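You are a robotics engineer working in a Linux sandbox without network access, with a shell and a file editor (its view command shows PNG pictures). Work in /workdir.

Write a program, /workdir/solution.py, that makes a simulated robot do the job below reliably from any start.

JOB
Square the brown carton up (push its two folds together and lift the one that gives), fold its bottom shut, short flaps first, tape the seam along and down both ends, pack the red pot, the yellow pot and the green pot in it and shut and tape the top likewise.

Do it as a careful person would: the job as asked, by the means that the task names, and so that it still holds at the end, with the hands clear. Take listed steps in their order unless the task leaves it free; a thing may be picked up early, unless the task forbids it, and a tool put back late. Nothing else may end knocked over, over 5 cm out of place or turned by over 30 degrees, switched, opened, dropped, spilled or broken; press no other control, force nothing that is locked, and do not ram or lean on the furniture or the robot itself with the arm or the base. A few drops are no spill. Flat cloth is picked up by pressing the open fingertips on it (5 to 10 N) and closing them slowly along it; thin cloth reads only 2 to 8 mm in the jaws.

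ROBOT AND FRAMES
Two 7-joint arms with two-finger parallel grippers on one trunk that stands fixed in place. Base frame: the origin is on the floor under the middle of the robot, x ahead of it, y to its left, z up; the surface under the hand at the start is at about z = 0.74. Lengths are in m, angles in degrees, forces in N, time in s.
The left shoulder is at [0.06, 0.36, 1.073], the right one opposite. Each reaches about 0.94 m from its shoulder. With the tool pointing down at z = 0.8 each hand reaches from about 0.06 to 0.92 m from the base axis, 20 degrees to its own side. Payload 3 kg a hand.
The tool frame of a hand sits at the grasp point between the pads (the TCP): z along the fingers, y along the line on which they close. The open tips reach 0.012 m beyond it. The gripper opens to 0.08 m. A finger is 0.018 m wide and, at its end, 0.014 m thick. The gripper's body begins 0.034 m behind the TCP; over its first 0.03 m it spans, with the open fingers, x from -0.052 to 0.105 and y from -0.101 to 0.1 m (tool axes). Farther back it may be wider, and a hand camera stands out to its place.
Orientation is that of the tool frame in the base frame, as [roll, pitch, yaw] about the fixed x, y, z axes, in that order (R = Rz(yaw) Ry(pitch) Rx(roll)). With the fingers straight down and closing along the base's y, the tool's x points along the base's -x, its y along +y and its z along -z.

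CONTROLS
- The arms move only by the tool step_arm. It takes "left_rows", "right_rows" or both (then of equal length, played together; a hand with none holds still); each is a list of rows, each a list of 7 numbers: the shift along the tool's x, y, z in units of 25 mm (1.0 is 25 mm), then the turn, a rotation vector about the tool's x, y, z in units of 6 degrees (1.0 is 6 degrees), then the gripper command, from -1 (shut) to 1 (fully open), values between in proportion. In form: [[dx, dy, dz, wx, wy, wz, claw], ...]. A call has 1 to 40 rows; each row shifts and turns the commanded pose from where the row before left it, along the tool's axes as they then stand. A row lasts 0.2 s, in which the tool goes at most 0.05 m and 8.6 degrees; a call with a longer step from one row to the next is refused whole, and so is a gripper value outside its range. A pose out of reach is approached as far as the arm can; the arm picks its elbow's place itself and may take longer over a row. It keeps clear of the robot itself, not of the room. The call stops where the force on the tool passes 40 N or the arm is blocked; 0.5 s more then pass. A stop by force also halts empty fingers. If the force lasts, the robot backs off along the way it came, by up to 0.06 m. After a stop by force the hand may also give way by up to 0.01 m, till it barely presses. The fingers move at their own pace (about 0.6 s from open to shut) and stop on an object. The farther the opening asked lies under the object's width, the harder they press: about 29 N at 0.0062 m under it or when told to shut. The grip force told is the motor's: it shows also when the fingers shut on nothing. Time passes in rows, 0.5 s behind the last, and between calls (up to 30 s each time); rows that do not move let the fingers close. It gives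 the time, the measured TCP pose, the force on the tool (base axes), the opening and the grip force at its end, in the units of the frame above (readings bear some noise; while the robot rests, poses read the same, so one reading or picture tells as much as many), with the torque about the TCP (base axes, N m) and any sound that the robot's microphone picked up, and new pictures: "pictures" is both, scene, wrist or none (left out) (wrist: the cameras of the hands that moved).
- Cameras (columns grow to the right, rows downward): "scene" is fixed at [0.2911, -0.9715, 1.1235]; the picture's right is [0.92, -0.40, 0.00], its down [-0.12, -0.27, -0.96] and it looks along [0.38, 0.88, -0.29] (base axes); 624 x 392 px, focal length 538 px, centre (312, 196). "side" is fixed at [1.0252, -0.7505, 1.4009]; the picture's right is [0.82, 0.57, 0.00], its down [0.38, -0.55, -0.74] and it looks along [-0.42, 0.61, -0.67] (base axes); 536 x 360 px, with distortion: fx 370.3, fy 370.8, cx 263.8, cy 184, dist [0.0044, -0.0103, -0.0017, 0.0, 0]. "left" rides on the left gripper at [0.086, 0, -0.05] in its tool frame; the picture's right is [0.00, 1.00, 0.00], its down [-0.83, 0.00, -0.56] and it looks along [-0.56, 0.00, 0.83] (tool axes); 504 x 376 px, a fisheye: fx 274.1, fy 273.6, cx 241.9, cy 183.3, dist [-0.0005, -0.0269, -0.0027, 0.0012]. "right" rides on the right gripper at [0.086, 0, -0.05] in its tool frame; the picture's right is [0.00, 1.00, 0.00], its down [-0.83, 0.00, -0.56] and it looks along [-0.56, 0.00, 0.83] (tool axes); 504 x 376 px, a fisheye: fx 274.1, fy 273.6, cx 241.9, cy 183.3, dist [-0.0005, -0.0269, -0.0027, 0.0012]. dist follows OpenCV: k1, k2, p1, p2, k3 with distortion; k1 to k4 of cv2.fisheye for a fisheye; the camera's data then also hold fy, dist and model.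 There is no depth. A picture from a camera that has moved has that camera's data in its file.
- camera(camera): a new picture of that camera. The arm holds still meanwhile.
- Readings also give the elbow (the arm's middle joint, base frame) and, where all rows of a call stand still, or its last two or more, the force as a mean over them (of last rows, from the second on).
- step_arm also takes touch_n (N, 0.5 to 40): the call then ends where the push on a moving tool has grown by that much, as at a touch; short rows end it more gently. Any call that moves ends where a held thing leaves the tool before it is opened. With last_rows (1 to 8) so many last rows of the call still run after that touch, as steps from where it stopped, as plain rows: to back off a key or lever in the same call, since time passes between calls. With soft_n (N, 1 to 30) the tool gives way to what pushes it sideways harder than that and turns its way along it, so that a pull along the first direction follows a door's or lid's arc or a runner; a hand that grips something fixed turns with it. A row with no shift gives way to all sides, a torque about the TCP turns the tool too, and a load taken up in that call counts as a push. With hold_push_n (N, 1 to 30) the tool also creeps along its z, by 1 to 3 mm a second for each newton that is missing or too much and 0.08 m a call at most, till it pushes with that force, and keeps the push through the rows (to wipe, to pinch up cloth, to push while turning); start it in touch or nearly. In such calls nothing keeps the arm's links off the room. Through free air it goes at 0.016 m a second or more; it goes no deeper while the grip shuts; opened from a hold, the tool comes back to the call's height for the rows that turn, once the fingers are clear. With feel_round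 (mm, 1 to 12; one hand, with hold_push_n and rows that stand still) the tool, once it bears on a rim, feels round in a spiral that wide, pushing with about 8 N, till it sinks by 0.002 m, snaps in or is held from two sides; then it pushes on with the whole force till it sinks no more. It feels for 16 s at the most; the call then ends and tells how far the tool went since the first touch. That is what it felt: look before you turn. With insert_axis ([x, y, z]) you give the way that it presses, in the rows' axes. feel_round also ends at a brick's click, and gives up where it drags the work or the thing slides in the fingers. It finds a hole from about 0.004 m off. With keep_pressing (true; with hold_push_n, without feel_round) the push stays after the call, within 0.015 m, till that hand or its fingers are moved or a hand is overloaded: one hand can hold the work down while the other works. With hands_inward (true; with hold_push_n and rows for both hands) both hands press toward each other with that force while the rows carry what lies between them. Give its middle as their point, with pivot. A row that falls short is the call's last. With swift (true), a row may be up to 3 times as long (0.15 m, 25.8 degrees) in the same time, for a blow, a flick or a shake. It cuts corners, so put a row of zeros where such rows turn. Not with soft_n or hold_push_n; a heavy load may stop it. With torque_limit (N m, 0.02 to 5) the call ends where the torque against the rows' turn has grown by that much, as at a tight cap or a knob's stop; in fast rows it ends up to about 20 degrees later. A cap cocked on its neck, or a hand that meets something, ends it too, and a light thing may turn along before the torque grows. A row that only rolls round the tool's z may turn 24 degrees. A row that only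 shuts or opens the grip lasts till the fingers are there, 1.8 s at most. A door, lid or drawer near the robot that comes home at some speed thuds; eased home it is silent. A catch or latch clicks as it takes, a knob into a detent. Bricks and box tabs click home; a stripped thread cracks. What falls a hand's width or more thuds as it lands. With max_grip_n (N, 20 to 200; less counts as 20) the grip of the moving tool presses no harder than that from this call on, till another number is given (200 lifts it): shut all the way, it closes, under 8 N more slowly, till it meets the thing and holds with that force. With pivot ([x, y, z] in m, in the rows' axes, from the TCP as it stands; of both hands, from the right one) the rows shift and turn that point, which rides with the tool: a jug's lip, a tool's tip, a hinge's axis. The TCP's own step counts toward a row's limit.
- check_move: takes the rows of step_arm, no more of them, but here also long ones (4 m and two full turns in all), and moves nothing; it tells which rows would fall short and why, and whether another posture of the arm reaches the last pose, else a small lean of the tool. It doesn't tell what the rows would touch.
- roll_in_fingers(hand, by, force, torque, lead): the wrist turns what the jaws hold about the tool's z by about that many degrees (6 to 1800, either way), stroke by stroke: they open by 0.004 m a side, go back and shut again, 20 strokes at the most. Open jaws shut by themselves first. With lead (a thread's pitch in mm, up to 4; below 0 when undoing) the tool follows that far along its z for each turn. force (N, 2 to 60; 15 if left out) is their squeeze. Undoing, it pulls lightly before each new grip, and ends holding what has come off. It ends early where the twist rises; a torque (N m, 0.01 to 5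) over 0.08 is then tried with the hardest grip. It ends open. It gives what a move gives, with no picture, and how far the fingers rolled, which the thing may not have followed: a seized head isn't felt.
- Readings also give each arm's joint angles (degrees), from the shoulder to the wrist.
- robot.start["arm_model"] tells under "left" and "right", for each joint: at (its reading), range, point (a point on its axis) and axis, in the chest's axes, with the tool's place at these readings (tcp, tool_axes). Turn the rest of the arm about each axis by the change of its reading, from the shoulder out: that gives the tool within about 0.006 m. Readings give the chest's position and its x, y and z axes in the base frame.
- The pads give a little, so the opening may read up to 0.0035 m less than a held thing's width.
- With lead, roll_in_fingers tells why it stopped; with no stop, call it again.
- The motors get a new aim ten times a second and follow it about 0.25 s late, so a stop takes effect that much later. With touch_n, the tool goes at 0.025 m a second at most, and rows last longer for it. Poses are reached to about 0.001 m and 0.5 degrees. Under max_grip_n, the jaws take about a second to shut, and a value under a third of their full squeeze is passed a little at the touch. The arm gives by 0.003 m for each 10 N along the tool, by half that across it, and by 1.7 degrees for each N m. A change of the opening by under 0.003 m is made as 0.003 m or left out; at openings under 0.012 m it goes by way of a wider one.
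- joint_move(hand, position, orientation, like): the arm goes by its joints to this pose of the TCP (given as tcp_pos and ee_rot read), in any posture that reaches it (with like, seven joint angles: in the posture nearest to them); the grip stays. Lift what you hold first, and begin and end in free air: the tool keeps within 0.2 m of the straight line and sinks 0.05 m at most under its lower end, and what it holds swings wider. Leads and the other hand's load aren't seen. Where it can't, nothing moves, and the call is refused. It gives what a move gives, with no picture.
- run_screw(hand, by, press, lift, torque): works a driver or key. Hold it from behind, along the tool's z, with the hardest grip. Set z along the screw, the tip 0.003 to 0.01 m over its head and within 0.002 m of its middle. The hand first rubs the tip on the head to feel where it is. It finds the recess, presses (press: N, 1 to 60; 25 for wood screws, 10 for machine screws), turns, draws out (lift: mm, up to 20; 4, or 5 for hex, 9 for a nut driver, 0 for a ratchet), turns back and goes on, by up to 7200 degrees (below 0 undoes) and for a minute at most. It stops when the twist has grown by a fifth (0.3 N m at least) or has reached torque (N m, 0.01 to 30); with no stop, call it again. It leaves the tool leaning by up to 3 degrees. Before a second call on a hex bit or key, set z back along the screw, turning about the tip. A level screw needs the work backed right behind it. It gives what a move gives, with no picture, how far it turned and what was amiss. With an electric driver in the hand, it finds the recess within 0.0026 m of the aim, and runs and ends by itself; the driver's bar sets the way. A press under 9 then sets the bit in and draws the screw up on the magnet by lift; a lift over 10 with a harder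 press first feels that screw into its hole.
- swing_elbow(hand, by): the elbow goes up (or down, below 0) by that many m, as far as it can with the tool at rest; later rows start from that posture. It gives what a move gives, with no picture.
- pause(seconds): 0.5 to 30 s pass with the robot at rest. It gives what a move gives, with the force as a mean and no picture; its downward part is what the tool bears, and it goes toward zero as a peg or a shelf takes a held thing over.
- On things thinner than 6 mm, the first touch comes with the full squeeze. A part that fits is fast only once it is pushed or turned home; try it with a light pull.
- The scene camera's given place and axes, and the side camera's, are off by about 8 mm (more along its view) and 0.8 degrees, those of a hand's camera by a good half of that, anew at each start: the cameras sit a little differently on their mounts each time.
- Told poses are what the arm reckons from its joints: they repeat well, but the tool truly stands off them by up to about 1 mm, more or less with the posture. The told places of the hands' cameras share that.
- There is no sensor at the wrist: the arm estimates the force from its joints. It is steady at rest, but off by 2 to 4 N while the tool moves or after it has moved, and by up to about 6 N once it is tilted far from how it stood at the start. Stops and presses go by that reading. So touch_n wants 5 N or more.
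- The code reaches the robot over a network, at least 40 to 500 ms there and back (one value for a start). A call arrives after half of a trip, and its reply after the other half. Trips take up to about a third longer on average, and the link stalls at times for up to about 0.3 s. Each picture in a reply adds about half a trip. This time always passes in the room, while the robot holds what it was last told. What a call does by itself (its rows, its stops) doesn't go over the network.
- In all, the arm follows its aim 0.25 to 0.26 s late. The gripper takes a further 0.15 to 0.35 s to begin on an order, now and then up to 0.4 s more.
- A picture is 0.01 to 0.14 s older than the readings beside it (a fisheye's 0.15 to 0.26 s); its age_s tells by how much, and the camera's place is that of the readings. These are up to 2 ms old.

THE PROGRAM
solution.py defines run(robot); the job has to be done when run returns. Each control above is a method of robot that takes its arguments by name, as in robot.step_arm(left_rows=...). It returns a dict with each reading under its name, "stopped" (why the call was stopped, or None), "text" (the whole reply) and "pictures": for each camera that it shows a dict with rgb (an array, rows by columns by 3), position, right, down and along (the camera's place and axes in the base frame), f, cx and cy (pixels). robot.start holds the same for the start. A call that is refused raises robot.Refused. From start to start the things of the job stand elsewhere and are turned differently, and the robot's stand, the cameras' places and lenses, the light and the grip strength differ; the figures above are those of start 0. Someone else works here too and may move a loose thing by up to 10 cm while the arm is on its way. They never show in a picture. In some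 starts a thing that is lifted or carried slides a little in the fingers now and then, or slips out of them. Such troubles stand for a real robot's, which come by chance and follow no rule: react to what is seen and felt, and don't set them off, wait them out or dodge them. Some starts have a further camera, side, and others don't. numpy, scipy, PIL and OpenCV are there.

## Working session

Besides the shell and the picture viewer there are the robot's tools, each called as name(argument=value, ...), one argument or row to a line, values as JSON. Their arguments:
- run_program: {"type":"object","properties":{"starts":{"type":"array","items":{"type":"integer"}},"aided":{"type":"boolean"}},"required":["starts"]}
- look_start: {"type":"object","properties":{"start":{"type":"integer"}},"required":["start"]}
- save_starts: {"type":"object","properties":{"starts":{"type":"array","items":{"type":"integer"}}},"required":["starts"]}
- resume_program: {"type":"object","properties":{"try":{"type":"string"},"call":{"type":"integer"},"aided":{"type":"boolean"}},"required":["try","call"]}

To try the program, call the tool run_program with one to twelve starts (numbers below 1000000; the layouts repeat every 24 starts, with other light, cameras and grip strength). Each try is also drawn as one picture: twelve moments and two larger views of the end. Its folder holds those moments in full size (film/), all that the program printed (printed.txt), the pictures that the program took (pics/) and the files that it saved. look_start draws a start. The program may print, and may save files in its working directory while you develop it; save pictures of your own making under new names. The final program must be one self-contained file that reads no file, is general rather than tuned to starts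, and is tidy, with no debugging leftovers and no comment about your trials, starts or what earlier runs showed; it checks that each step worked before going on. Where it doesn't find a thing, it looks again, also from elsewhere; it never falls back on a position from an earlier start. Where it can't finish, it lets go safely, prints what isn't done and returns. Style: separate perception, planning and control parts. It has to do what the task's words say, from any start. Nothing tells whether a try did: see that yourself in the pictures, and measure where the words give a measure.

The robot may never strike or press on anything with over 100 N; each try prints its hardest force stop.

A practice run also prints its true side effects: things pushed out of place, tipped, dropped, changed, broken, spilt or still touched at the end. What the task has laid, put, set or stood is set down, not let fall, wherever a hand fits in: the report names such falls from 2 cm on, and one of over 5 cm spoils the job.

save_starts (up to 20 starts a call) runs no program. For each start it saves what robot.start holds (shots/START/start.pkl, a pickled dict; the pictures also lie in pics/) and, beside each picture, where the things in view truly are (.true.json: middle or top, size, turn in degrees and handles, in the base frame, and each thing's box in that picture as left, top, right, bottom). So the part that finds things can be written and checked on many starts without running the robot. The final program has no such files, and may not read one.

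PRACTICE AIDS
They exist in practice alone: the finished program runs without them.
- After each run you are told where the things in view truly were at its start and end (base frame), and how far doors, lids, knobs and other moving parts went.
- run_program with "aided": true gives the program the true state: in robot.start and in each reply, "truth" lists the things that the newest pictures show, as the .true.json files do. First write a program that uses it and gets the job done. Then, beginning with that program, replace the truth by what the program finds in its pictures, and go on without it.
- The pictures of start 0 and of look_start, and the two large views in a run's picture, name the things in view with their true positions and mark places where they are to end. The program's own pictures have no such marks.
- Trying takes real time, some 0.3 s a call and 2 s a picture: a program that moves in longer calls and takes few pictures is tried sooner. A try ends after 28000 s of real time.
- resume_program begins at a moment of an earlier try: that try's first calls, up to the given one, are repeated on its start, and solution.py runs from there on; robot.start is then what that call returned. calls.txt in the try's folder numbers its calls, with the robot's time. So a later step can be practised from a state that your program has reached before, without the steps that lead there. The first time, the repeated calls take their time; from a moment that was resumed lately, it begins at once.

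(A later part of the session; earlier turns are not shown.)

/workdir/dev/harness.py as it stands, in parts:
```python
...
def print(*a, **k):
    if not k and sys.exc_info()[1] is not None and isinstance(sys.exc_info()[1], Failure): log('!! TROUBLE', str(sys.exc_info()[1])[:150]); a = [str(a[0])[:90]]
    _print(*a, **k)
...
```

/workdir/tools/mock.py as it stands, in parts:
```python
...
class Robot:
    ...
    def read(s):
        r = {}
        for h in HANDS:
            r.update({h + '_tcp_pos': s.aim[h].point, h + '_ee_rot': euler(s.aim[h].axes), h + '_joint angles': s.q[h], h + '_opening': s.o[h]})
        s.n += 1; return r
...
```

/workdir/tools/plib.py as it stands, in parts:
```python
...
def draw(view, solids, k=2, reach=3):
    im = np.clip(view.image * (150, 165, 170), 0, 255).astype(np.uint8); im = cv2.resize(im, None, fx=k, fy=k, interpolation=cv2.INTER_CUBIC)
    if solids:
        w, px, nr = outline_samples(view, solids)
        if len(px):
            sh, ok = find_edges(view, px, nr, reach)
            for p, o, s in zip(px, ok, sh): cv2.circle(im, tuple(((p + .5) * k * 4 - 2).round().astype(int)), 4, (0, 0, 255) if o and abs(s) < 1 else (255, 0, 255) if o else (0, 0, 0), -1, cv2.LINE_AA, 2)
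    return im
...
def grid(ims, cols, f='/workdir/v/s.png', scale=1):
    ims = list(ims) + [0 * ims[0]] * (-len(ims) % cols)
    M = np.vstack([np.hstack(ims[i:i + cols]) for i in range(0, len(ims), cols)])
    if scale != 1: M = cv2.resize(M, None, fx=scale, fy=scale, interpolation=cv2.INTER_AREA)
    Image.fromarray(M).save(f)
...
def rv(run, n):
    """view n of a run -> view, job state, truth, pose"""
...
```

```bash
cd /workdir; cat src/2_perception.py; cat tools/plib.py
```

```text
# ======================================================================================
# Perception
# ======================================================================================

def colour_masks(rgb):
    """The picture in units of the table's colour, and a mask for each colour of the job."""
    smooth = cv2.GaussianBlur(rgb.astype(np.float32), (0, 0), 0.8) + 2
    blueness = np.log(smooth[..., 2] / smooth[..., 0])
    lit = smooth[..., 1] > 50
    table = np.median(smooth[lit & (blueness > np.percentile(blueness[lit], 95) - 0.08)], axis=0)
    light = np.log(smooth / table)
    red, blue, level = light[..., 0] - light[..., 1], light[..., 2] - light[..., 1], light[..., 1]
    masks = {
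        "table": (np.abs(red) < 0.06) & (np.abs(blue) < 0.09) & (red - blue < 0.11) & (level > -1.2),
        "card": (red > 0.26) & (red < 0.5) & (blue < -0.34) & (blue > -0.68) & (level > -1.5),
        "red": (red > 0.55) & (blue > -0.65) & (red > -1.8 * blue),
        "yellow": (red > 0.05) & (red < 0.47) & (blue < -0.7),
        "green": (red < -0.17) & (blue < -0.25),
        "orange": (red > 0.47) & (blue < -0.6) & (red < -1.3 * blue),
        "white": (red > 0.03) & (red < 0.18) & (blue > -0.22) & (red - blue > 0.08) & (level > 0.05),
    }
    return rgb.astype(np.float32) / table, masks


class View:
    """A fisheye picture. `mount` is its camera's shared, learnt error of place and aim."""

    def __init__(self, picture, mount):
        self.image, self.masks = colour_masks(picture["rgb"])
        self.mount = mount
        self.told_eye = np.array(picture["position"], float)
        told = np.array([picture["right"], picture["down"], picture["along"]], float)
        self.told_axes = Rotation.from_matrix(told).as_matrix()
        self.focal = vec(picture["f"], picture.get("fy", picture["f"]))
        self.centre = vec(picture["cx"], picture["cy"])
        self.lens = np.r_[np.asarray(picture["dist"], float)[::-1], 1.0]

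    @property
    def eye(self):
        return self.told_eye + self.mount[:3] @ self.told_axes

    @property
    def axes(self):
        return Rotation.from_rotvec(self.mount[3:]).as_matrix() @ self.told_axes

    def project(self, points):
        local = (points - self.eye) @ self.axes.T
        radius = np.hypot(local[..., 0], local[..., 1]) + 1e-12
        angle = np.minimum(np.arctan2(radius, local[..., 2]), 1.6)
        bent = angle * np.polyval(self.lens, angle ** 2)
        return local[..., :2] * (bent / radius)[..., None] * self.focal + self.centre

    def rays(self, pixels):
        flat = (np.asarray(pixels, float) - self.centre) / self.focal
        bent = np.hypot(flat[..., 0], flat[..., 1]) + 1e-12
        angle = bent = np.minimum(bent, 1.3)
        for _ in range(8):
            angle = bent / np.polyval(self.lens, angle ** 2)
        sideways = flat / (np.linalg.norm(flat, axis=-1, keepdims=True) + 1e-12) * np.sin(angle)[..., None]
        return np.concatenate([sideways, np.cos(angle)[..., None]], axis=-1) @ self.axes

    def on_level(self, pixels, z):
        rays = self.rays(pixels)
        return self.eye + rays * ((z - self.eye[2]) / np.minimum(rays[..., 2], -1e-3))[..., None]

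    def sample(self, image, pixels):
        """Values between the pixels; zero outside the picture."""
        grid = np.atleast_3d(np.moveaxis(pixels, -1, 0)).astype(np.float32)
        values = cv2.remap(image.astype(np.float32), grid[0], grid[1], cv2.INTER_LINEAR)
        return values.reshape(pixels.shape[:-1] + image.shape[2:])

    def shows(self, colour, points):
        """Whether the picture has that colour where these points are."""
        return self.sample(self.masks[colour], self.project(points)) > 0.5

    def without(self, solids):
        """The view with no colours where these solids are."""
        hidden = np.zeros(self.image.shape[:2], np.uint8)
        for solid in solids:
            cv2.fillConvexPoly(hidden, cv2.convexHull(self.project(solid.corners).astype(np.int32)), 1)
        shown = cv2.dilate(hidden, np.ones((7, 7))) == 0
        view = copy.copy(self)
        view.masks = {colour: mask & shown for colour, mask in self.masks.items()}
        return view


def covered(solids, eye, rays):
    return np.min([solid.range(eye, rays) for solid in solids], axis=0) < np.inf


def outline_samples(view, solids):
    """Points on the solids' common outline: weights of their corners, pixels and normals."""
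    corners = np.vstack([solid.corners for solid in solids])
    weights, middles, ways, first = [], [], [], 0
    for solid in solids:
        for i, j in solid.outline(view.eye) + first:
            count = int(np.clip(np.linalg.norm(np.diff(view.project(corners[[i, j]]), axis=0)) / 5, 1, 40))
            share = (np.arange(count) + 0.5) / count
            block = np.zeros((count, len(corners)))
            block[:, i], block[:, j] = 1 - share, share
            weights.append(block)
            middles += [solid.corners.mean(axis=0)] * count
            ways += [unit(corners[j] - corners[i])] * count
        first += len(solid.corners)
    weights = np.vstack(weights)
    points = weights @ corners
    pixels = view.project(points)
    tangents = view.project(points + 1e-4 * np.array(ways)) - pixels
    normals = tangents[:, ::-1] * (1, -1) / (np.linalg.norm(tangents, axis=1, keepdims=True) + 1e-12)
    inward = view.project(points + 1e-3 * (np.array(middles) - points)) - pixels
    normals *= -np.sign(np.sum(normals * inward, axis=1))[:, None]
    inside = np.all((pixels > 3) & (pixels < np.array(view.image.shape[1::-1]) - 4), axis=1)
    keep = inside & ~covered(solids, view.eye, view.rays(pixels + 0.3 * normals))
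    return weights[keep], pixels[keep], normals[keep]


def find_edges(view, pixels, normals, reach):
    """For each outline point, how far along its normal the table begins, if it does."""
    offsets = np.arange(-reach - 4, reach + 5)
    line = pixels[:, None] + offsets[:, None] * normals[:, None]
    colours = view.sample(view.image, line)
    table = view.sample(view.masks["table"], line)
    slope = np.zeros(table.shape)
    slope[:, 1:-1] = np.linalg.norm(colours[:, 2:] - colours[:, :-2], axis=2)
    k = np.arange(4, len(offsets) - 4)
    fits = (table[:, k + 3] + table[:, k + 4] > 0.9) & (table[:, k - 1] + table[:, k - 2] < 0.8)
    peak = (slope[:, k] >= slope[:, k - 1]) & (slope[:, k] >= slope[:, k + 1]) & (slope[:, k] > 0.12)
    score = fits * peak * np.sqrt(slope[:, k]) / (1 + (offsets[k] / reach) ** 2)
    best, rows = k[score.argmax(axis=1)], np.arange(len(pixels))
    before, top, after = (slope[rows, best + step] for step in (-1, 0, 1))
    return offsets[best] + 0.5 * (after - before) / (2 * top - before - after + 1e-9), score.max(axis=1) > 0


def fit_outline(build, start, slack, views, reaches=(16, 8, 4, 3, 3), mounts=()):
    """Adjusts a model's values till its outline lies on the edges seen against the table.

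    `build` makes the solids from the values and `slack` says how far each may be off.
    The cameras' `mounts` are adjusted along with them. Gives the values and the share
    of the outline's edges that agree.
    """
    count = len(start)
    prior = np.concatenate([start] + [np.zeros(6) for _ in mounts])
    slack = np.concatenate([slack] + [np.repeat([0.004, 0.008], 3) for _ in mounts])
    values = np.concatenate([start, *mounts])

    def model(trial):
        for i, mount in enumerate(mounts):
            mount[:] = trial[count + 6 * i:count + 6 * i + 6]
        return build(trial[:count])

    def misses(trial, matches):
        corners = np.vstack([solid.corners for solid in model(trial)])
        return np.concatenate([np.sum((view.project(weights @ corners) - found) * normals, axis=1)
                               for view, weights, found, normals in matches])

    agreement = 0.0
    for reach in reaches:
        solids, matches = model(values), []
        for view in views:
            weights, pixels, normals = outline_samples(view, solids)
            if len(pixels):
                shift, seen = find_edges(view, pixels, normals, reach)
                matches.append((view, weights[seen], (pixels + shift[:, None] * normals)[seen], normals[seen]))
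        if sum(len(match[1]) for match in matches) < 8:
            return values[:count], 0.0
        error = misses(values, matches)
        slopes = np.column_stack([(misses(values + 0.001 * step, matches) - error) / 0.001
                                  for step in np.diag(slack)])
        change = np.zeros(len(values))
        for _ in range(8):
            trust = 1 / (1 + ((error + slopes @ change) / (0.2 * reach)) ** 2)
            change = -np.linalg.solve(slopes.T @ (slopes * trust[:, None]) + 4 * np.eye(len(values)),
                                      slopes.T @ (trust * error) + 4 * (values - prior) / slack)
        values = values + change * slack
        agreement = np.mean(np.abs(error + slopes @ change) < 1.5)
    model(values)
    return values[:count], agreement


def overlap(views, solids, colours, room):
    """How well the solids cover what has these colours, and nothing of the bare table (0 to 1)."""
    right = wrong = 0
    for view in views:
        pixels = np.stack(np.meshgrid(*(np.arange(0, n, 3) for n in view.image.shape[1::-1])), axis=-1)
        inside = covered(solids, view.eye, view.rays(pixels))
        around = cv2.dilate(inside.astype(np.uint8), np.ones((11, 11))).astype(bool) & ~inside
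        around &= room.holds(view.on_level(pixels, TABLE))
        coloured = np.any([view.masks[colour][::3, ::3] for colour in colours], axis=0)
        right += np.sum(inside & coloured)
        wrong += np.sum(inside & view.masks["table"][::3, ::3]) + np.sum(around & coloured)
    return right / (right + wrong + 15)


def search(views, marks, region, step, yaws):
    """The pose in the region at which marked points of a thing best show their colours."""
    xs, ys = (np.arange(low, high + step / 2, step) for low, high in region)
    places = np.stack(np.meshgrid(xs, ys, [0.0], indexing="ij"), axis=-1).reshape(-1, 1, 3)
    scores = np.zeros((len(yaws), len(places)))
    for view in views:
        for colour, points, weight in marks:
            votes = view.masks[colour].astype(np.float32)
            if colour != "table" and weight > 0:
                votes -= view.masks["table"]
            for i, yaw in enumerate(yaws):
                scores[i] += weight * view.sample(votes, view.project(places + points @ turn(Z, yaw).T)).mean(axis=1)
    i, j = np.unravel_index(scores.argmax(), scores.shape)
    return Thing(*places[j, 0, :2], yaws[i])


def circle(x, y, z, radius, count=8):
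    angles = np.arange(count) * 2 * np.pi / count
    return np.c_[x + radius * np.cos(angles), y + radius * np.sin(angles), np.full(count, z)]


def pose_of(thing):
    return vec(thing.x, thing.y, thing.yaw)


def find_room(views):
    """The table's near edge and its sides, and the leaflet."""
    xs, ys = np.arange(0.2, 1.0, 0.005), np.arange(-1.2, 0.9, 0.005)
    grid = np.stack(np.meshgrid(xs, ys, [TABLE], indexing="ij"), axis=-1)[:, :, 0]
    table = np.any([view.shows("table", grid) for view in views], axis=0).astype(np.uint8)
    table = cv2.morphologyEx(table, cv2.MORPH_OPEN, np.ones((7, 7))).astype(bool)
    if table.sum() < 4000:
        raise Failure("the table is not in view")
    edge = np.percentile(xs[table.argmax(axis=0)][table.any(axis=0)], 30)
    strip = table[(xs > edge + 0.03) & (xs < edge + 0.25)]
    room = Room(edge + 0.005, np.median(ys[::-1][strip[:, ::-1].argmax(axis=1)]), np.median(ys[strip.argmax(axis=1)]))

    across = np.linspace(-0.2, 0.2, 11)
    face = np.array([(0.364 * up, side, TABLE + up) for up in (0.008, 0.03, 0.1) for side in across])
    before = np.array([(-0.012, side, TABLE) for side in across])
    beside = np.array([(ahead, side, TABLE) for ahead in (0, 0.03) for side in (-0.23, 0.23)])
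    marks = [("white", face, 2), ("white", before, -1), ("table", beside, 1)]
    guess = search(views, marks, ((edge + 0.2, edge + 0.65), (room.right, room.left)), 0.015, np.arange(-24, 25, 6))
    values, _ = fit_outline(lambda v: leaflet_solids(Thing(*v)), pose_of(guess), vec(0.02, 0.03, 5), views, (8, 4, 3))
    if overlap(views, leaflet_solids(Thing(*values)), ["white"], room) > 0.5:
        room.leaflet = Thing(*values)
    return room


def find_pot(views, colour, scene):
    """The pot of that colour, if it stands on the table."""
    top = TABLE + POT_HEIGHT
    marks = [(colour, circle(0, 0, top, 0.021), 1), (colour, circle(0, 0, top, 0.04), -1),
             ("table", circle(0, 0, top, 0.04), 0.3), ("orange", circle(0, 0, top, 0.045), -1)]
    views = [view.without(lying_gun_solids(scene.gun)) for view in views] if scene.gun else views
    guess = search(views, marks, scene.room.region(0.02), 0.007, [0])
    values, agreement = fit_outline(lambda v: pot_solids(Thing(*v)), pose_of(guess)[:2], vec(0.01, 0.01), views, (10, 5, 3, 3))
    pot = Thing(*values)
    return pot if agreement > 0.6 and overlap(views, pot_solids(pot), [colour], scene.room) > 0.55 else None


def find_gun(views, room):
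    """The tape gun, if it lies on the table."""
    top = GUN_MIDDLE + 0.0255
    handle = np.array([(ahead, 0, GUN_MIDDLE + 0.012) for ahead in np.linspace(-0.05, 0.05, 5)])
    hub = vec(*ROLL, 0)
    roll = search(views, [("orange", circle(0, 0, top, 0.044), 1), ("red", circle(0, 0, top, 0.022), 1)],
                  room.region(0.03), 0.008, [0])
    middle = search(views, [("red", handle - hub, 1)], ((roll.x, roll.x), (roll.y, roll.y)), 1, np.arange(-180, 180, 2))
    start = vec(*middle.point(-hub[0], -hub[1])[:2], middle.yaw)
    values, agreement = fit_outline(lambda v: lying_gun_solids(Thing(*v)), start, vec(0.01, 0.01, 4), views, (10, 5, 3, 3))
    gun = Thing(*values)
    return gun if agreement > 0.55 and overlap(views, lying_gun_solids(gun), ["red", "orange"], room) > 0.75 else None


def find_carton(views, guesses, room, spread=0.14, turns=30, least=0.85):
    """The carton in the best fitting of the guessed shapes, at the guessed place or near it."""
    def searched(guess):
        shares = np.random.default_rng(0).uniform(0.03, 0.97, (10, 3))
        inner = np.vstack([s.corners[0] + shares @ (s.corners[[1, 3, 4]] - s.corners[0]) for s in guess.solids()])
        place = search(views, [("card", (inner - guess.point(z=0)) @ turn(Z, guess.yaw), 1)],
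                       [(c - spread, c + spread) for c in (guess.x, guess.y)],
                       0.014, guess.yaw + np.arange(-turns, turns + 1, 7.5))
        return replace(guess, x=place.x, y=place.y, yaw=place.yaw)

    best, best_worth = None, 0.0
    for start in itertools.chain(guesses, map(searched, guesses)):
        values, agreement = fit_outline(lambda v: start.changed(v).solids(), *start.freedom(), views, (20, 12, 6, 4, 3, 3))
        found = start.changed(values)
        quality = overlap(views, found.solids(), ["card", "orange"], room)
        if quality > least and agreement > least - 0.45 and quality + 0.2 * agreement > best_worth:
            best, best_worth = found, quality + 0.2 * agreement
        if best_worth > 1.12:
            break
    return best


def calibrate(views, scene, mounts):
    """Learns the cameras' mounts from all that lies on the table, and sharpens its places."""
    colours = list(scene.pots)

    def things(v):
        pots = {colour: Thing(*v[6 + 2 * i:8 + 2 * i]) for i, colour in enumerate(colours)}
        return replace(scene, carton=Tube(*v[:3]), gun=Thing(*v[3:6]), pots=pots)

    start = np.concatenate([pose_of(scene.carton), pose_of(scene.gun)]
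                           + [pose_of(scene.pots[colour])[:2] for colour in colours])
    slack = vec(*[0.02, 0.02, 5] * 2, *[0.02, 0.02] * len(colours))
    values, agreement = fit_outline(lambda v: things(v).solids(), start, slack, views, (16, 10, 6, 4, 3, 3), mounts)
    return things(values), agreement


def handle_width(view):
    """How wide the held gun's handle looks, in pixels: it changes much if the gun tilts in the fingers."""
    return np.median(view.masks["red"][60:180].sum(axis=1))


def taped(views, box, points, normal):
    """The share of these points on the box at which a view shows a band that is more orange than the card."""
    across = np.linspace(-0.008, 0.008, 9)[:, None] * box.left
    seen = np.zeros(len(points), bool)
    for view in views:
        if unit(view.eye - points.mean(axis=0)) @ normal > 0.25:
            patches = [view.sample(view.image, view.project(points[:, None] + side * box.left + across)).mean(axis=1)
                       for side in (0, -0.05, 0.05)]
            middle, *sides = (np.log((patch[:, 0] + 0.01) / (patch[:, 1] + 0.01)) for patch in patches)
            seen |= middle > np.maximum(*sides) + 0.055
    return seen.mean()


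def seam_is_taped(views, box):
    points = np.array([box.point(along, z=box.rim + CARD) for along in np.linspace(-0.095, 0.095, 12)])
    return min(box.long_flaps) > 78 and taped(views, box, points, Z) > 0.9


def end_is_taped(views, box, side):
    points = np.array([box.point(side * (LENGTH / 2 + CARD), z=box.rim - down) for down in (0.018, 0.026, 0.034)])
    return taped(views, box, points, side * box.ahead) > 0.9


def pot_in_box(views, colour, box):
    """Whether the views show that colour inside the box."""
    inside = np.array([box.point(along, left, TABLE + POT_HEIGHT) for along in np.linspace(-0.1, 0.1, 41)
                       for left in np.linspace(-0.07, 0.07, 29)])
    return any(view.shows(colour, inside).sum() > 25 for view in views)
import pickle, os, glob, json, sys, time
for f in sorted(glob.glob('/workdir/src/[1-5]_*.py')): exec(compile(open(f).read(), f, 'exec'))
from PIL import Image
np.set_printoptions(precision=4, suppress=True, linewidth=200)
def survey(n):
    d = pickle.load(open(f'/workdir/data/survey{n}.pkl', 'rb'))
    mounts = {h: np.zeros(6) for h in HANDS}
    return [View(p, mounts[h]) for h, p in d['views']], mounts, d
SURVEYS = [n for n in range(24) if os.path.exists(f'/workdir/data/survey{n}.pkl')]
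def truths(T):
    o = {}
    if 'brown carton' in T: c = T['brown carton']; o['carton'] = Tube(*c['centre'][:2], c['yaw'])
    for k in POTS:
        if k + ' pot' in T: o[k] = Thing(*T[k + ' pot']['centre'][:2])
    if 'red tape gun' in T: g = T['red tape gun']; o['gun'] = Thing(*g['handles'][0][:2], g['yaw'])
    if 'leaflet' in T:
        l = T['leaflet']; yaw = wrap(l['yaw'] + 90, 180); o['leaflet'] = Thing(*(vec(*l['centre']) - 0.0965 * heading(yaw))[:2], yaw)
    return o
def draw(view, solids, k=2, reach=3):
    im = np.clip(view.image * (150, 165, 170), 0, 255).astype(np.uint8); im = cv2.resize(im, None, fx=k, fy=k, interpolation=cv2.INTER_CUBIC)
    if solids:
        w, px, nr = outline_samples(view, solids)
        if len(px):
            sh, ok = find_edges(view, px, nr, reach)
            for p, o, s in zip(px, ok, sh): cv2.circle(im, tuple(((p + .5) * k * 4 - 2).round().astype(int)), 4, (0, 0, 255) if o and abs(s) < 1 else (255, 0, 255) if o else (0, 0, 0), -1, cv2.LINE_AA, 2)
    return im
def classes(view):
    im = np.zeros(view.image.shape, np.uint8)
    for k, c in dict(table=(60, 90, 160), card=(150, 110, 60), red=(255, 0, 0), yellow=(255, 255, 0), green=(0, 255, 0), orange=(255, 140, 0), white=(255, 255, 255)).items(): im[view.masks[k]] = c
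    return im
def grid(ims, cols, f='/workdir/v/s.png', scale=1):
    ims = list(ims) + [0 * ims[0]] * (-len(ims) % cols)
    M = np.vstack([np.hstack(ims[i:i + cols]) for i in range(0, len(ims), cols)])
    if scale != 1: M = cv2.resize(M, None, fx=scale, fy=scale, interpolation=cv2.INTER_AREA)
    Image.fromarray(M).save(f)
def scenes():
    out = {}
    for n, (r, c, g, p) in pickle.load(open('/workdir/data/scenes.pkl', 'rb')).items():
        out[n] = Scene(Room(r['edge'], r['left'], r['right'], Thing(**r['leaflet'])), Tube(**c), Thing(**g), {k: Thing(**v) for k, v in p.items()})
    return out
def why(P, ways, tr, sc, touched=(), load=(), now=None):
    paths = subdivide({h: w[0] for h, w in ways.items()}, ways, 0.04, 12); o = []
    names = {**{k: v for k, v in loose_solids(sc).items()}, 'fixed': fixed_solids(sc.room)}
    for h, t in tr.items():
        A = P.arms[h]; B = A.balls(t); m = np.minimum(t - A.low, A.high - t)
        r = [A.solve(q[None], p, 0) for q, p in zip(t, paths[h])]; miss = np.array([x[1][0] for x in r]); mob = np.array([x[2][0] for x in r])
        if m.min() < 11: o.append('%s j%d m%.0f@%d' % (h[0], m.min(0).argmin() + 1, m.min(), m.min(1).argmin()))
        if miss.max() > 7e-4: o.append('%s miss%.3f@%d' % (h[0], miss.max(), miss.argmax()))
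        if mob.min() < 0.035: o.append('%s mob%.3f@%d' % (h[0], mob.min(), mob.argmin()))
        for k, v in names.items():
            if not (k in touched and k != 'carton'):
                g = Obstacles(v).gap(B[:, :, None, :])
                if g.min() < 0.018: o.append('%s link%d-%s %.3f@%d' % (h[0], g.min(0).argmin(), k, g.min(), g.min(1).argmin()))
            if k not in touched and k != 'table':
                g = np.array([Obstacles(v).gap(hand_balls(*p, load)[:, None]) for p in paths[h]])
                if g.min() < 0.005: o.append('%s hand%d-%s %.3f@%d' % (h[0], g.min(0).argmin(), k, g.min(), g.min(1).argmin()))
    Bs = [P.arms[h].all_balls(tr[h] if h in tr else now[h][None], load if h in tr else ()) for h in HANDS]
    n = len(Arm.RADII); g = min(gap_between(Bs[0][:, :n], Bs[1]).min(), gap_between(Bs[0], Bs[1][:, :n]).min())
    if g < 0.018: o.append('arms %.3f' % g)
    return '[' + ', '.join(o) + ' /%d]' % len(next(iter(paths.values())))
import importlib
def unflat(o):
    if isinstance(o, tuple) and len(o) == 3 and isinstance(o[0], str) and o[0] == '@': return globals()[o[1]](**{k: unflat(v) for k, v in o[2].items()})
    if isinstance(o, dict): return {k: unflat(v) for k, v in o.items()}
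    return o
def rv(run, n):
    """view n of a run -> view, job state, truth, pose"""
    d = glob.glob('/workdir/runs/%03d_*' % run)[0] if isinstance(run, int) else '/workdir/runs/%03d_start%d' % run
    hand, pic, mount, st, T, pose = pickle.load(open(d + '/view%03d.pkl' % n, 'rb'))
    k = sorted(int(g[-7:-4]) for g in glob.glob(d + '/view*.pkl')).index(n)
    files = sorted((f for f in glob.glob(d + '/pics/*.png') if not os.path.basename(f).startswith('000_')), key=lambda f: int(os.path.basename(f).split('_')[0]))
    pic['rgb'] = np.array(Image.open(files[k - len(glob.glob(d + '/view*.pkl'))]).convert('RGB'))
    return View(pic, mount), unflat(st), T, Pose(**pose)
```

```bash
cd /workdir; cat runs/065_start41/log.txt | cut -c1-220 | grep -v "low score" | head -150
```

```text
== 7 tape the bottom call 199
 #200 cam l #201 cam r ov0.97    find_carton B(0.6114 -0.0578 -23.1 88.3 0.0 44/43 92/92) | front [0.645, 0.011, 0.866] yaw 157.0 tilt 90 M [ 0.612  -0.0585  0.917 ] bb=43 fb=42 lb=89 rb=89 rw=87
 #202 cam l #203 cam r #206 cam l #207 cam r ov0.98 #208 302s creep(list(plan.values())[1]) l lag[-0.2 -0.1 0.1] F[-1 -1 -1] o70.0   
 #209 cam l #210 cam r ov0.98 #211 306s hold["press"], 0.004) l lag[-0.7 1.3 -8.3] F[-2 1 14] o68.2   
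 #214 cam r ov0.97    find_gun T(0.5753 -0.5682 -3.4) | [[0.574, -0.568, 0.769]] -3.0
 #215 316s creep(plan["grip"]) r lag[0.2 -0.2 1.0] F[0 0 -0] o60.0   
 #216 cam r ov0.99 #217 319s grip(hand, 0) r lag[0.3 -0.6 0.7] F[0 1 -0] o22.0   G21
 INHAND red ta [-29.  17.  -1.] tilt 0 #218 cam r #219 321s ["lift"], 0.025) r lag[-0.3 -0.7 0.8] F[1 1 -3] o22.0 roller[-0.3 -0.8  1.6]  
    handle_width 149.0
 INHAND red ta [-30.  18.  -0.] tilt 2 #220 cam r    handle_width 154.0
 INHAND red ta [-30.  18.   1.] tilt 92 #224 cam r    handle_width 158.0
 #225 330s lay_tape(box)["ready"], 0.02) r lag[-0.6 0.5 1.0] F[-1 -3 -6] o22.0 roller[-0.8  0.7  1.1]  
 #226 332s way_for(out), 0.004) r lag[-2.3 1.8 0.5] F[3 -5 -6] o22.2 roller[-5.6  3.2  1.2]  
 #227 333s ["back"], 0.01) r lag[-0.8 -0.1 0.6] F[-1 -3 -5] o22.0 roller[-0.8 -0.1  0.6]  
 #228 335s ["dab"], pace) r lag[-1.5 1.3 -0.3] F[2 -5 -6] o22.6 roller[-5.   2.9  0.4]  
 #229 336s ["far"]) r lag[-0.4 -0.2 0.4] F[1 -5 -6] o22.6 roller[-1.8  0.8  0.7]  
 #230 337s ["back"], 0.01) r lag[-0.5 0.3 0.5] F[-2 -3 -4] o22.0 roller[-0.5  0.4  0.5]  
 #231 338s ["dab"], pace) r lag[-1.4 1.1 0.6] F[3 -4 -5] o22.8 roller[-4.9  2.7  1.3]  
 #232 339s ["far"]) r lag[-1.1 0.4 0.4] F[-0 -3 -5] o22.6 roller[-2.3  1.3  0.7]  
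 #233 340s ["back"], 0.01) r lag[-0.9 0.1 0.4] F[-1 -2 -5] o22.0 roller[-0.8  0.3  0.4]  
 #234 341s ["dab"], pace) r lag[-1.8 1.5 0.5] F[4 -4 -6] o23.0 roller[-4.   2.4  1. ]  
 #235 342s ["far"]) r lag[-0.8 0.5 0.8] F[2 -4 -5] o22.8 roller[-0.7  0.6  0.8]  
!! TROUBLE the tape does not stick
 #236 345s grip(hand, pose.opening) l lag[-0.9 2.2 -15.2] F[-1 -0 6] o79.4 roller[-0.9  0.6  0.9]  G0
 #237 348s {hand: [back, shifted(back, np.clip(1.0 l lag[-0.1 -0.2 0.1] F[-0 -2 -1] o79.8 roller[-0.2  0.3  0.6]  
 #238 350s {hand: [back, shifted(back, np.clip(1.0 r lag[-0.9 0.0 0.6] F[-1 -4 -6] o22.0 roller[-0.4  0.2  0.5]  
 INHAND red ta [-34.  18.   2.] tilt 5 #241 cam r #242 358s ["lower"], 0.015) r lag[0.2 -0.5 -0.3] F[0 1 -3] o22.0 roller[ 0.3 -0.3 -0. ]  
 #243 360s settle(plan["set"]) r lag[0.6 -0.1 -1.2] F[1 1 -1] o22.0 roller[ 0.7  0.1 -2.5]  
 #244 362s grip(hand, plan["off"][hand][0].opening) r lag[0.3 -0.2 -0.5] F[1 1 1] o60.0 roller[ 0.4 -0.  -0.6]  G0
 #245 364s ["off"], 0.02) r lag[0.0 0.6 -0.5] F[1 1 -1] o60.0   
 #249 cam l #250 cam r ov0.96    find_carton B(0.6032 -0.0522 -22.4 88.1 0.0 90/89 92/92) | front [0.636, 0.017, 0.866] yaw 158.0 tilt 90 M [ 0.6035 -0.053   0.917 ] bb=53 fb=53 lb=89 rb=89 rw=87
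 #251 cam l #252 cam r ov0.82    find_pot red T(0.5662 0.2152 0.0) | [0.566, 0.215, 0.76]
 #253 cam l #254 cam r ov0.76    find_pot yellow T(0.4762 0.2609 0.0) | [0.476, 0.259, 0.76]
 #255 cam l #256 cam r ov0.80    find_pot green T(0.7761 0.1400 0.0) | [0.776, 0.139, 0.76]
 #257 cam l #258 cam r ov0.96    find_carton B(0.6029 -0.0520 -22.4 88.4 0.0 90/88 92/92) | front [0.636, 0.017, 0.866] yaw 158.0 tilt 90 M [ 0.6035 -0.053   0.917 ] bb=53 fb=53 lb=89 rb=89 rw=87
 #259 cam l #260 cam r    taped 0.00
 #263 cam l #264 cam r ov0.97 #265 378s creep(list(plan.values())[1]) l lag[0.1 -0.2 -0.2] F[2 -1 -1] o69.8   
 #266 cam l #267 cam r ov0.98 #268 382s hold["press"], 0.004) l lag[-0.6 0.7 -8.3] F[-2 -0 15] o68.2   
 #271 cam r ov0.97    find_gun T(0.5789 -0.5697 -3.5) | [[0.578, -0.568, 0.769]] -3.0
 #272 393s creep(plan["grip"]) r lag[0.5 0.1 0.2] F[2 1 1] o60.0   
 #273 cam r ov0.92 #274 395s grip(hand, 0) r lag[0.0 0.0 -0.4] F[1 2 2] o22.0   G21
 INHAND red ta [-30.  17.   0.] tilt 0 #275 cam r #276 398s ["lift"], 0.025) r lag[0.3 0.6 0.7] F[0 1 -5] o22.0 roller[0.2 0.1 1.4]  
    handle_width 145.0
 INHAND red ta [-30.  18.   2.] tilt 4 #277 cam r    handle_width 158.5
 INHAND red ta [-29.  17.   3.] tilt 94 #281 cam r    handle_width 167.5
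!! TROUBLE the tape gun has slid in the fingers
 #282 407s grip(hand, pose.opening) l lag[-1.7 1.6 -15.8] F[-2 0 6] o79.2 roller[ 0.4 -0.2 -0.4]  G0
 #283 409s {hand: [back, shifted(back, np.clip(1.0 l lag[0.4 -0.3 0.2] F[-0 -0 -1] o79.6 roller[ 0.2 -0.2 -0.3]  
 #284 411s {hand: [back, shifted(back, np.clip(1.0 r lag[-0.4 0.3 0.4] F[-0 -2 -4] o22.0 roller[-0.7 -0.   0.4]  
 INHAND red ta [-29.  18.   3.] tilt 5 #288 cam r #289 420s ["lower"], 0.015) r lag[-0.2 0.1 0.3] F[2 -1 -3] o22.0 roller[-0.2  0.2 -0.6]  
 #290 422s settle(plan["set"]) r lag[-1.1 0.1 -0.6] F[0 1 -0] o22.0 roller[-1.1  0.2 -1.9]  
 #291 424s grip(hand, plan["off"][hand][0].opening) r lag[-0.8 -0.2 -0.4] F[1 1 -1] o60.0 roller[-0.8 -0.1 -0.2]  G0
 #292 426s ["off"], 0.02) r lag[-0.5 0.1 0.0] F[1 2 -1] o60.0   
 #296 cam l #297 cam r ov0.96    find_carton B(0.5980 -0.0493 -22.0 92.1 0.0 90/89 92/92) | front [0.635, 0.017, 0.866] yaw 157.0 tilt 90 M [ 0.603  -0.0525  0.917 ] bb=53 fb=53 lb=89 rb=89 rw=87
 #298 cam l #299 cam r ov0.82    find_pot red T(0.5658 0.2152 0.0) | [0.566, 0.215, 0.76]
 #300 cam l #301 cam r ov0.76    find_pot yellow T(0.4760 0.2613 0.0) | [0.476, 0.259, 0.76]
 #302 cam l #303 cam r ov0.81    find_pot green T(0.7759 0.1402 0.0) | [0.776, 0.139, 0.76]
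 #304 cam l #305 cam r ov0.96    find_carton B(0.6020 -0.0510 -22.5 88.6 0.0 90/88 92/92) | front [0.635, 0.017, 0.866] yaw 157.0 tilt 90 M [ 0.603  -0.0525  0.917 ] bb=53 fb=53 lb=89 rb=89 rw=87
 #306 cam l #307 cam r    taped 0.00
 #310 cam l #311 cam r ov0.97 #312 440s creep(list(plan.values())[1]) l lag[-0.1 -0.0 -0.0] F[1 0 -1] o69.6   
 #313 cam l #314 cam r ov0.98 #315 444s hold["press"], 0.004) l lag[-0.7 0.2 -8.4] F[-1 0 16] o68.0   
 #318 cam r ov0.97    find_gun T(0.5800 -0.5692 -3.7) | [[0.579, -0.569, 0.769]] -4.0
 #319 455s creep(plan["grip"]) r lag[0.5 0.2 0.4] F[0 -0 0] o60.0   
 #320 cam r ov0.98 #321 458s grip(hand, 0) r lag[0.3 0.2 0.1] F[-1 0 -1] o22.0   G21
 INHAND red ta [-29.  17.   0.] tilt 0 #322 cam r #323 460s ["lift"], 0.025) r lag[0.4 0.6 0.4] F[1 0 -5] o22.0 roller[0.4 0.3 1.5]  
    handle_width 148.0
 INHAND red ta [-29.  18.   3.] tilt 6 #324 cam r    handle_width 180.0
!! TROUBLE the tape gun has slid in the fingers
 #325 463s grip(hand, pose.opening) l lag[-1.2 0.9 -15.2] F[-1 0 9] o79.6 roller[ 0.2 -0.2  0.7]  G0
 #326 466s {hand: [back, shifted(back, np.clip(1.0 l lag[-0.2 -0.2 0.1] F[2 -1 0] o80.0 roller[ 0.1 -0.2  0.9]  
 INHAND red ta [-29.  17.   4.] tilt 6 #329 cam r #330 471s ["lower"], 0.015) r lag[-0.5 0.1 -0.5] F[1 -0 -1] o22.0 roller[-0.5 -0.2 -2.4]  
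 #331 473s settle(plan["set"]) r lag[-0.5 0.1 -0.6] F[1 0 -2] o22.0 roller[-0.5 -0.2 -2.7]  
 #332 475s grip(hand, plan["off"][hand][0].opening) r lag[-0.5 -0.0 0.3] F[0 0 -0] o60.0 roller[-0.5 -0.3  0.2]  G0
 #333 477s ["off"], 0.02) r lag[-0.3 -0.2 -0.1] F[0 1 -0] o60.0   
 #337 cam l #338 cam r ov0.96    find_carton B(0.5995 -0.0496 -21.9 90.2 0.0 90/89 92/92) | front [0.635, 0.018, 0.866] yaw 158.0 tilt 90 M [ 0.6025 -0.0515  0.917 ] bb=53 fb=53 lb=89 rb=90 rw=87
 #339 cam l #340 cam r ov0.81    find_pot red T(0.5656 0.2154 0.0) | [0.566, 0.215, 0.76]
 #341 cam l #342 cam r ov0.76    find_pot yellow T(0.4760 0.2612 0.0) | [0.476, 0.259, 0.76]
 #343 cam l #344 cam r ov0.81    find_pot green T(0.7762 0.1401 0.0) | [0.776, 0.139, 0.76]
 #345 cam l #346 cam r ov0.96    find_carton B(0.6015 -0.0504 -22.3 88.5 0.0 90/88 92/92) | front [0.635, 0.018, 0.866] yaw 158.0 tilt 90 M [ 0.6025 -0.0515  0.917 ] bb=53 fb=53 lb=89 rb=90 rw=87
 #347 cam l #348 cam r    taped 0.00
 #351 cam l #352 cam r ov0.97 #353 491s creep(list(plan.values())[1]) l lag[0.1 -0.1 0.1] F[1 -0 -0] o70.0   
 #354 cam l #355 cam r ov0.98 #356 494s hold["press"], 0.004) l lag[-0.4 1.0 -8.2] F[-2 1 15] o68.6   
 #359 cam r ov0.97    find_gun T(0.5812 -0.5698 -3.7) | [[0.58, -0.569, 0.769]] -4.0
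 #360 504s creep(plan["grip"]) r lag[0.2 -0.3 -0.6] F[1 0 -0] o60.0   
 #361 cam r ov0.99 #362 506s grip(hand, 0) r lag[0.5 0.1 0.5] F[0 1 1] o22.0   G21
 INHAND red ta [-29.  18.  -0.] tilt 0 #363 cam r #364 509s ["lift"], 0.025) r lag[0.2 0.2 0.1] F[0 -0 -6] o22.0 roller[ 0.1 -0.5  0.9]  
    handle_width 148.0
 INHAND red ta [-29.  18.  -0.] tilt 1 #365 cam r    handle_width 148.0
 INHAND red ta [-30.  17.   0.] tilt 91 #369 cam r    handle_width 152.0
 #370 518s lay_tape(box)["ready"], 0.02) r lag[-0.0 -0.4 0.3] F[-0 -3 -4] o22.0 roller[-0.7 -0.5  0.4]  
 #371 520s way_for(out), 0.004) r lag[-2.1 1.4 -0.0] F[4 -4 -6] o22.4 roller[-4.4  2.9  0.5]  
 #372 521s ["back"], 0.01) r lag[-0.1 0.2 -0.1] F[-0 -4 -6] o22.0 roller[ 0.8  0.  -0.3]  
 #373 522s ["dab"], pace) r lag[-1.3 1.4 -0.1] F[4 -6 -6] o22.8 roller[-4.   2.7  0.5] rip 
 #374 523s ["far"]) r lag[-0.6 0.1 0.4] F[1 -4 -6] o22.6 roller[-2.7  0.7  0.8]  
 #375 528s lay_tape(box, far)["rise"], 0.005, rest r lag[0.4 0.0 0.5] F[0 -3 -6] o22.0 roller[0.5 0.1 0.5]  
 #376 530s way_for(out), 0.004) r lag[0.3 -1.1 -7.4] F[1 -4 14] o22.0 roller[-1.1 -1.3 -7.4] snap, rip 
 #377 531s way_for(out), 0.004) r lag[-0.2 -1.3 -5.7] F[0 -4 12] o22.0 roller[-1.2 -1.3 -5.7]  
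 #378 534s ["begin"], 0.005) r lag[-1.4 -1.0 -5.9] F[3 -4 12] o22.0 roller[-3.7 -0.8 -5.9] rip, rip 
 #379 536s hold["off"], rest=0) l lag[0.4 -0.1 0.0] F[-0 -0 -1] o70.0 roller[-2.1 -1.  -5.8]  
 #380 539s ["seam"], 0.015) r lag[-0.9 -0.7 -5.5] F[1 -2 11] o22.0 roller[-3.8 -0.4 -5.7] rip, rip 
 #383 545s hold["near"], rest=0) l lag[0.2 -0.4 -0.5] F[1 0 -0] o80.0 roller[-3.4 -0.7 -5.7]  
 #384 547s hold["press"], 0.005) l lag[0.2 0.1 -9.9] F[-6 0 18] o80.0 roller[-3.4 -0.7 -5.7]  
 #385 556s ["round"], 0.005, 6) r lag[-0.0 -0.0 -0.7] F[-1 -2 -3] o22.0 roller[ 0.1  0.2 -0.7]  
 #386 557s ["round"], 0.005, 6) r lag[0.7 -0.0 -0.7] F[-1 -3 -4] o22.0 roller[ 0.9  0.5 -0.7]  
 #387 558s way_for(out), 0.004) r lag[1.1 -0.7 -0.7] F[-5 -2 -5] o22.0 roller[ 1.6 -0.6 -0.3]  
 #388 559s way_for(out), 0.004) r lag[1.5 -0.9 -0.5] F[-6 -1 -4] o22.0 roller[ 2.6 -0.8  0.6] rip 
 #389 560s way_for(out), 0.004) r lag[1.3 -0.7 -0.4] F[-5 -1 -4] o22.4 roller[ 2.5 -0.9  1. ] rip 
 #390 562s ["down"], 0.005) r lag[0.9 -1.1 -0.8] F[-3 -2 -3] o22.4 roller[ 1.9 -0.9  0.1] rip 
 #391 565s {"right": [pose]}, 0.004, 3) r lag[0.0 0.0 0.0] F[-2 -2 -5] o22.6 roller[ 0.8 -0.6  0.8]  
 #392 566s {"right": [pose]}, 0.004, 3) r lag[0.2 0.2 -0.1] F[-1 -3 -6] o22.6 roller[ 0.7 -0.   0.2]  
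 #393 568s {"right": [pose]}, 0.004, 3) r lag[0.0 -0.5 -0.6] F[-3 -2 -4] o22.6 roller[ 0.2 -0.8 -0.4] snap 
 #394 572s ["off"], 0.012) r lag[0.0 0.5 0.1] F[-1 -2 -6] o22.0 roller[-0.7  0.3 -0.1]  
 #395 573s hold["off"]) l lag[-0.1 -0.8 -0.4] F[1 0 -1] o80.0 roller[-1.2  0.5 -0.2]  
 INHAND red ta [-32.  17.   1.] tilt 1 #399 cam r #400 584s ["lower"], 0.015) r lag[0.1 -0.2 0.0] F[-0 2 -4] o22.0 roller[ 0.2  0.  -0.1]  
 #401 586s settle(plan["set"]) r lag[-0.7 0.1 -1.0] F[-0 1 -1] o22.0 roller[-0.6  0.3 -3.2]  
 #402 588s grip(hand, plan["off"][hand][0].opening) r lag[-0.6 0.1 0.1] F[-0 1 1] o60.0 roller[-0.5  0.3 -0. ]  G0
 #403 590s ["off"], 0.02) r lag[-0.3 -0.3 0.1] F[1 1 -0] o60.0   
 #407 cam l #408 cam r ov0.98    find_carton B(0.6047 -0.0446 -21.6 88.7 0.0 90/90 92/92) | front [0.637, 0.025, 0.866] yaw 158.0 tilt 90 M [ 0.6055 -0.0455  0.917 ] bb=90 fb=90 lb=90 rb=90 rw=87
 #409 cam l #410 cam r    taped 1.00
 #413 cam l #418 cam r    taped 0.00
!! TROUBLE the tape does not run along the seam and down both ends
 #421 cam l #422 cam r ov0.98    find_carton B(0.6045 -0.0449 -21.5 88.7 0.0 90/91 92/92) | front [0.637, 0.025, 0.866] yaw 158.0 tilt 90 M [ 0.6055 -0.0455  0.917 ] bb=90 fb=90 lb=90 rb=90 rw=87
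 #423 cam l #424 cam r ov0.81    find_pot red T(0.5662 0.2150 0.0) | [0.566, 0.215, 0.76]
 #425 cam l #426 cam r ov0.76    find_pot yellow T(0.4761 0.2601 0.0) | [0.476, 0.259, 0.76]
 #427 cam l #428 cam r ov0.78    find_pot green T(0.7757 0.1402 0.0) | [0.776, 0.139, 0.76]
 #429 cam l #430 cam r ov0.98    find_carton B(0.6045 -0.0449 -21.6 88.7 0.0 90/92 92/92) | front [0.637, 0.025, 0.866] yaw 158.0 tilt 90 M [ 0.6055 -0.0455  0.917 ] bb=90 fb=90 lb=90 rb=90 rw=87
 #431 cam l #432 cam r    taped 1.00
 #435 cam l #440 cam r    taped 0.00
 #445 cam l #446 cam r ov0.98 #447 632s creep(list(plan.values())[1]) l lag[-0.2 0.1 -0.3] F[1 0 0] o70.0   
 #448 cam l #449 cam r ov0.98 #450 636s hold["press"], 0.004) l lag[-0.4 0.7 -8.4] F[-4 1 14] o69.8   
 #453 cam r ov0.97    find_gun T(0.5843 -0.5702 -3.8) | [[0.583, -0.57, 0.769]] -4.0
 #454 647s creep(plan["grip"]) r lag[0.2 -0.7 -0.2] F[1 0 0] o60.0   
 #455 cam r ov0.98 #456 649s grip(hand, 0) r lag[0.3 -0.4 0.1] F[1 1 0] o22.0   G20
 INHAND red ta [-30.  17.  -0.] tilt 0 #457 cam r #458 652s ["lift"], 0.025) r lag[0.4 -0.9 0.1] F[2 0 -4] o22.0 roller[ 0.3 -1.2  0.9]  
    handle_width 148.0
 INHAND red ta [-30.  18.   1.] tilt 2 #459 cam r    handle_width 152.5
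 INHAND red ta [-30.  17.   1.] tilt 92 #463 cam r    handle_width 158.5
 #464 660s lay_tape(box)["ready"], 0.02) r lag[0.1 0.3 -0.1] F[0 -3 -6] o22.0 roller[-0.2  0.6 -0. ]  
 #465 662s way_for(out), 0.004) r lag[-1.1 1.5 -0.1] F[4 -4 -5] o22.4 roller[-4.1  2.7  0.5]  
 #466 664s ["back"], 0.01) r lag[0.0 -0.1 0.6] F[-1 -1 -5] o22.0 roller[ 0.  -0.   0.6]  
 #467 665s ["dab"], pace) r lag[-1.3 1.1 -0.5] F[3 -4 -6] o23.0 roller[-4.6  2.6  0.2] rip 
 #468 666s ["far"]) r lag[-0.2 0.4 0.4] F[1 -3 -5] o22.8 roller[-1.4  1.2  0.7]  
 #469 671s lay_tape(box, far)["rise"], 0.005, rest r lag[0.3 -0.5 0.3] F[-1 -3 -5] o22.0 roller[ 1.  -0.3  0.2]  
 #470 673s way_for(out), 0.004) r lag[-0.2 -1.6 -7.9] F[1 -3 15] o22.0 roller[-1.3 -1.9 -7.9] snap, rip 
 #471 674s way_for(out), 0.004) r lag[0.1 -1.4 -5.7] F[1 -2 10] o22.0 roller[-1.4 -1.8 -5.7]  
 #472 676s ["begin"], 0.005) r lag[-0.4 -0.5 -5.5] F[0 -3 10] o22.0 roller[-1.9 -0.1 -5.5] rip, rip 
 #473 679s hold["off"], rest=0) l lag[0.7 0.1 0.0] F[-0 -1 -1] o70.0 roller[-1.8 -0.3 -5.5]  
 #474 682s ["seam"], 0.015) r lag[-1.3 -0.7 -5.4] F[2 -3 11] o22.0 roller[-4.3 -0.1 -5.6] rip, rip, rip 
 #477 688s hold["near"], rest=0) l lag[-0.0 0.0 -0.7] F[-0 0 1] o80.0 roller[-4.3 -0.4 -5.5]  
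 #478 690s hold["press"], 0.005) l lag[0.1 0.2 -9.8] F[-6 0 18] o80.0 roller[-4.  -0.5 -5.4]  
```

```bash
cd /workdir; cat > /tmp/g1.py <<'E'
exec(open('/workdir/tools/plib.py').read())
ims=[]
for n in (214,216,413,418):
    v,st,T,p=rv((65,41),n); ims.append(draw(v,None,k=1))
grid(ims,2,scale=1.4)
print(st['scene'].room, st['place'])
print(T['red tape gun'])
E
python3 /tmp/g1.py; ls runs/065_start41/film | head -20
```

```text
Room(edge=np.float64(0.4300000000000002), left=np.float64(0.4349999999999652), right=np.float64(-0.9000000000000064), leaflet=Thing(x=np.float64(0.8373412855058762), y=np.float64(-0.19407288913519363), yaw=np.float64(-10.292789333915547))) Box(x=np.float64(0.6144489094813773), y=-0.06, yaw=-21.0, skew=90.0, closed_below=False, long_flaps=(0.0, 0.0), short_flaps=(0.0, 0.0))
{'name': 'red tape gun', 'centre': [0.677, -0.559, 0.769], 'size': [0.307, 0.125, 0.058], 'yaw': -4.0, 'tilt': 0, 'foot_top_z': [0.74, 0.798], 'handles': [[0.583, -0.57, 0.769]]}
00_295s.png
01_328s.png
02_345s.png
03_385s.png
04_430s.png
05_455s.png
06_506s.png
07_534s.png
08_593s.png
09_658s.png
10_699s.png
11_753s.png
```

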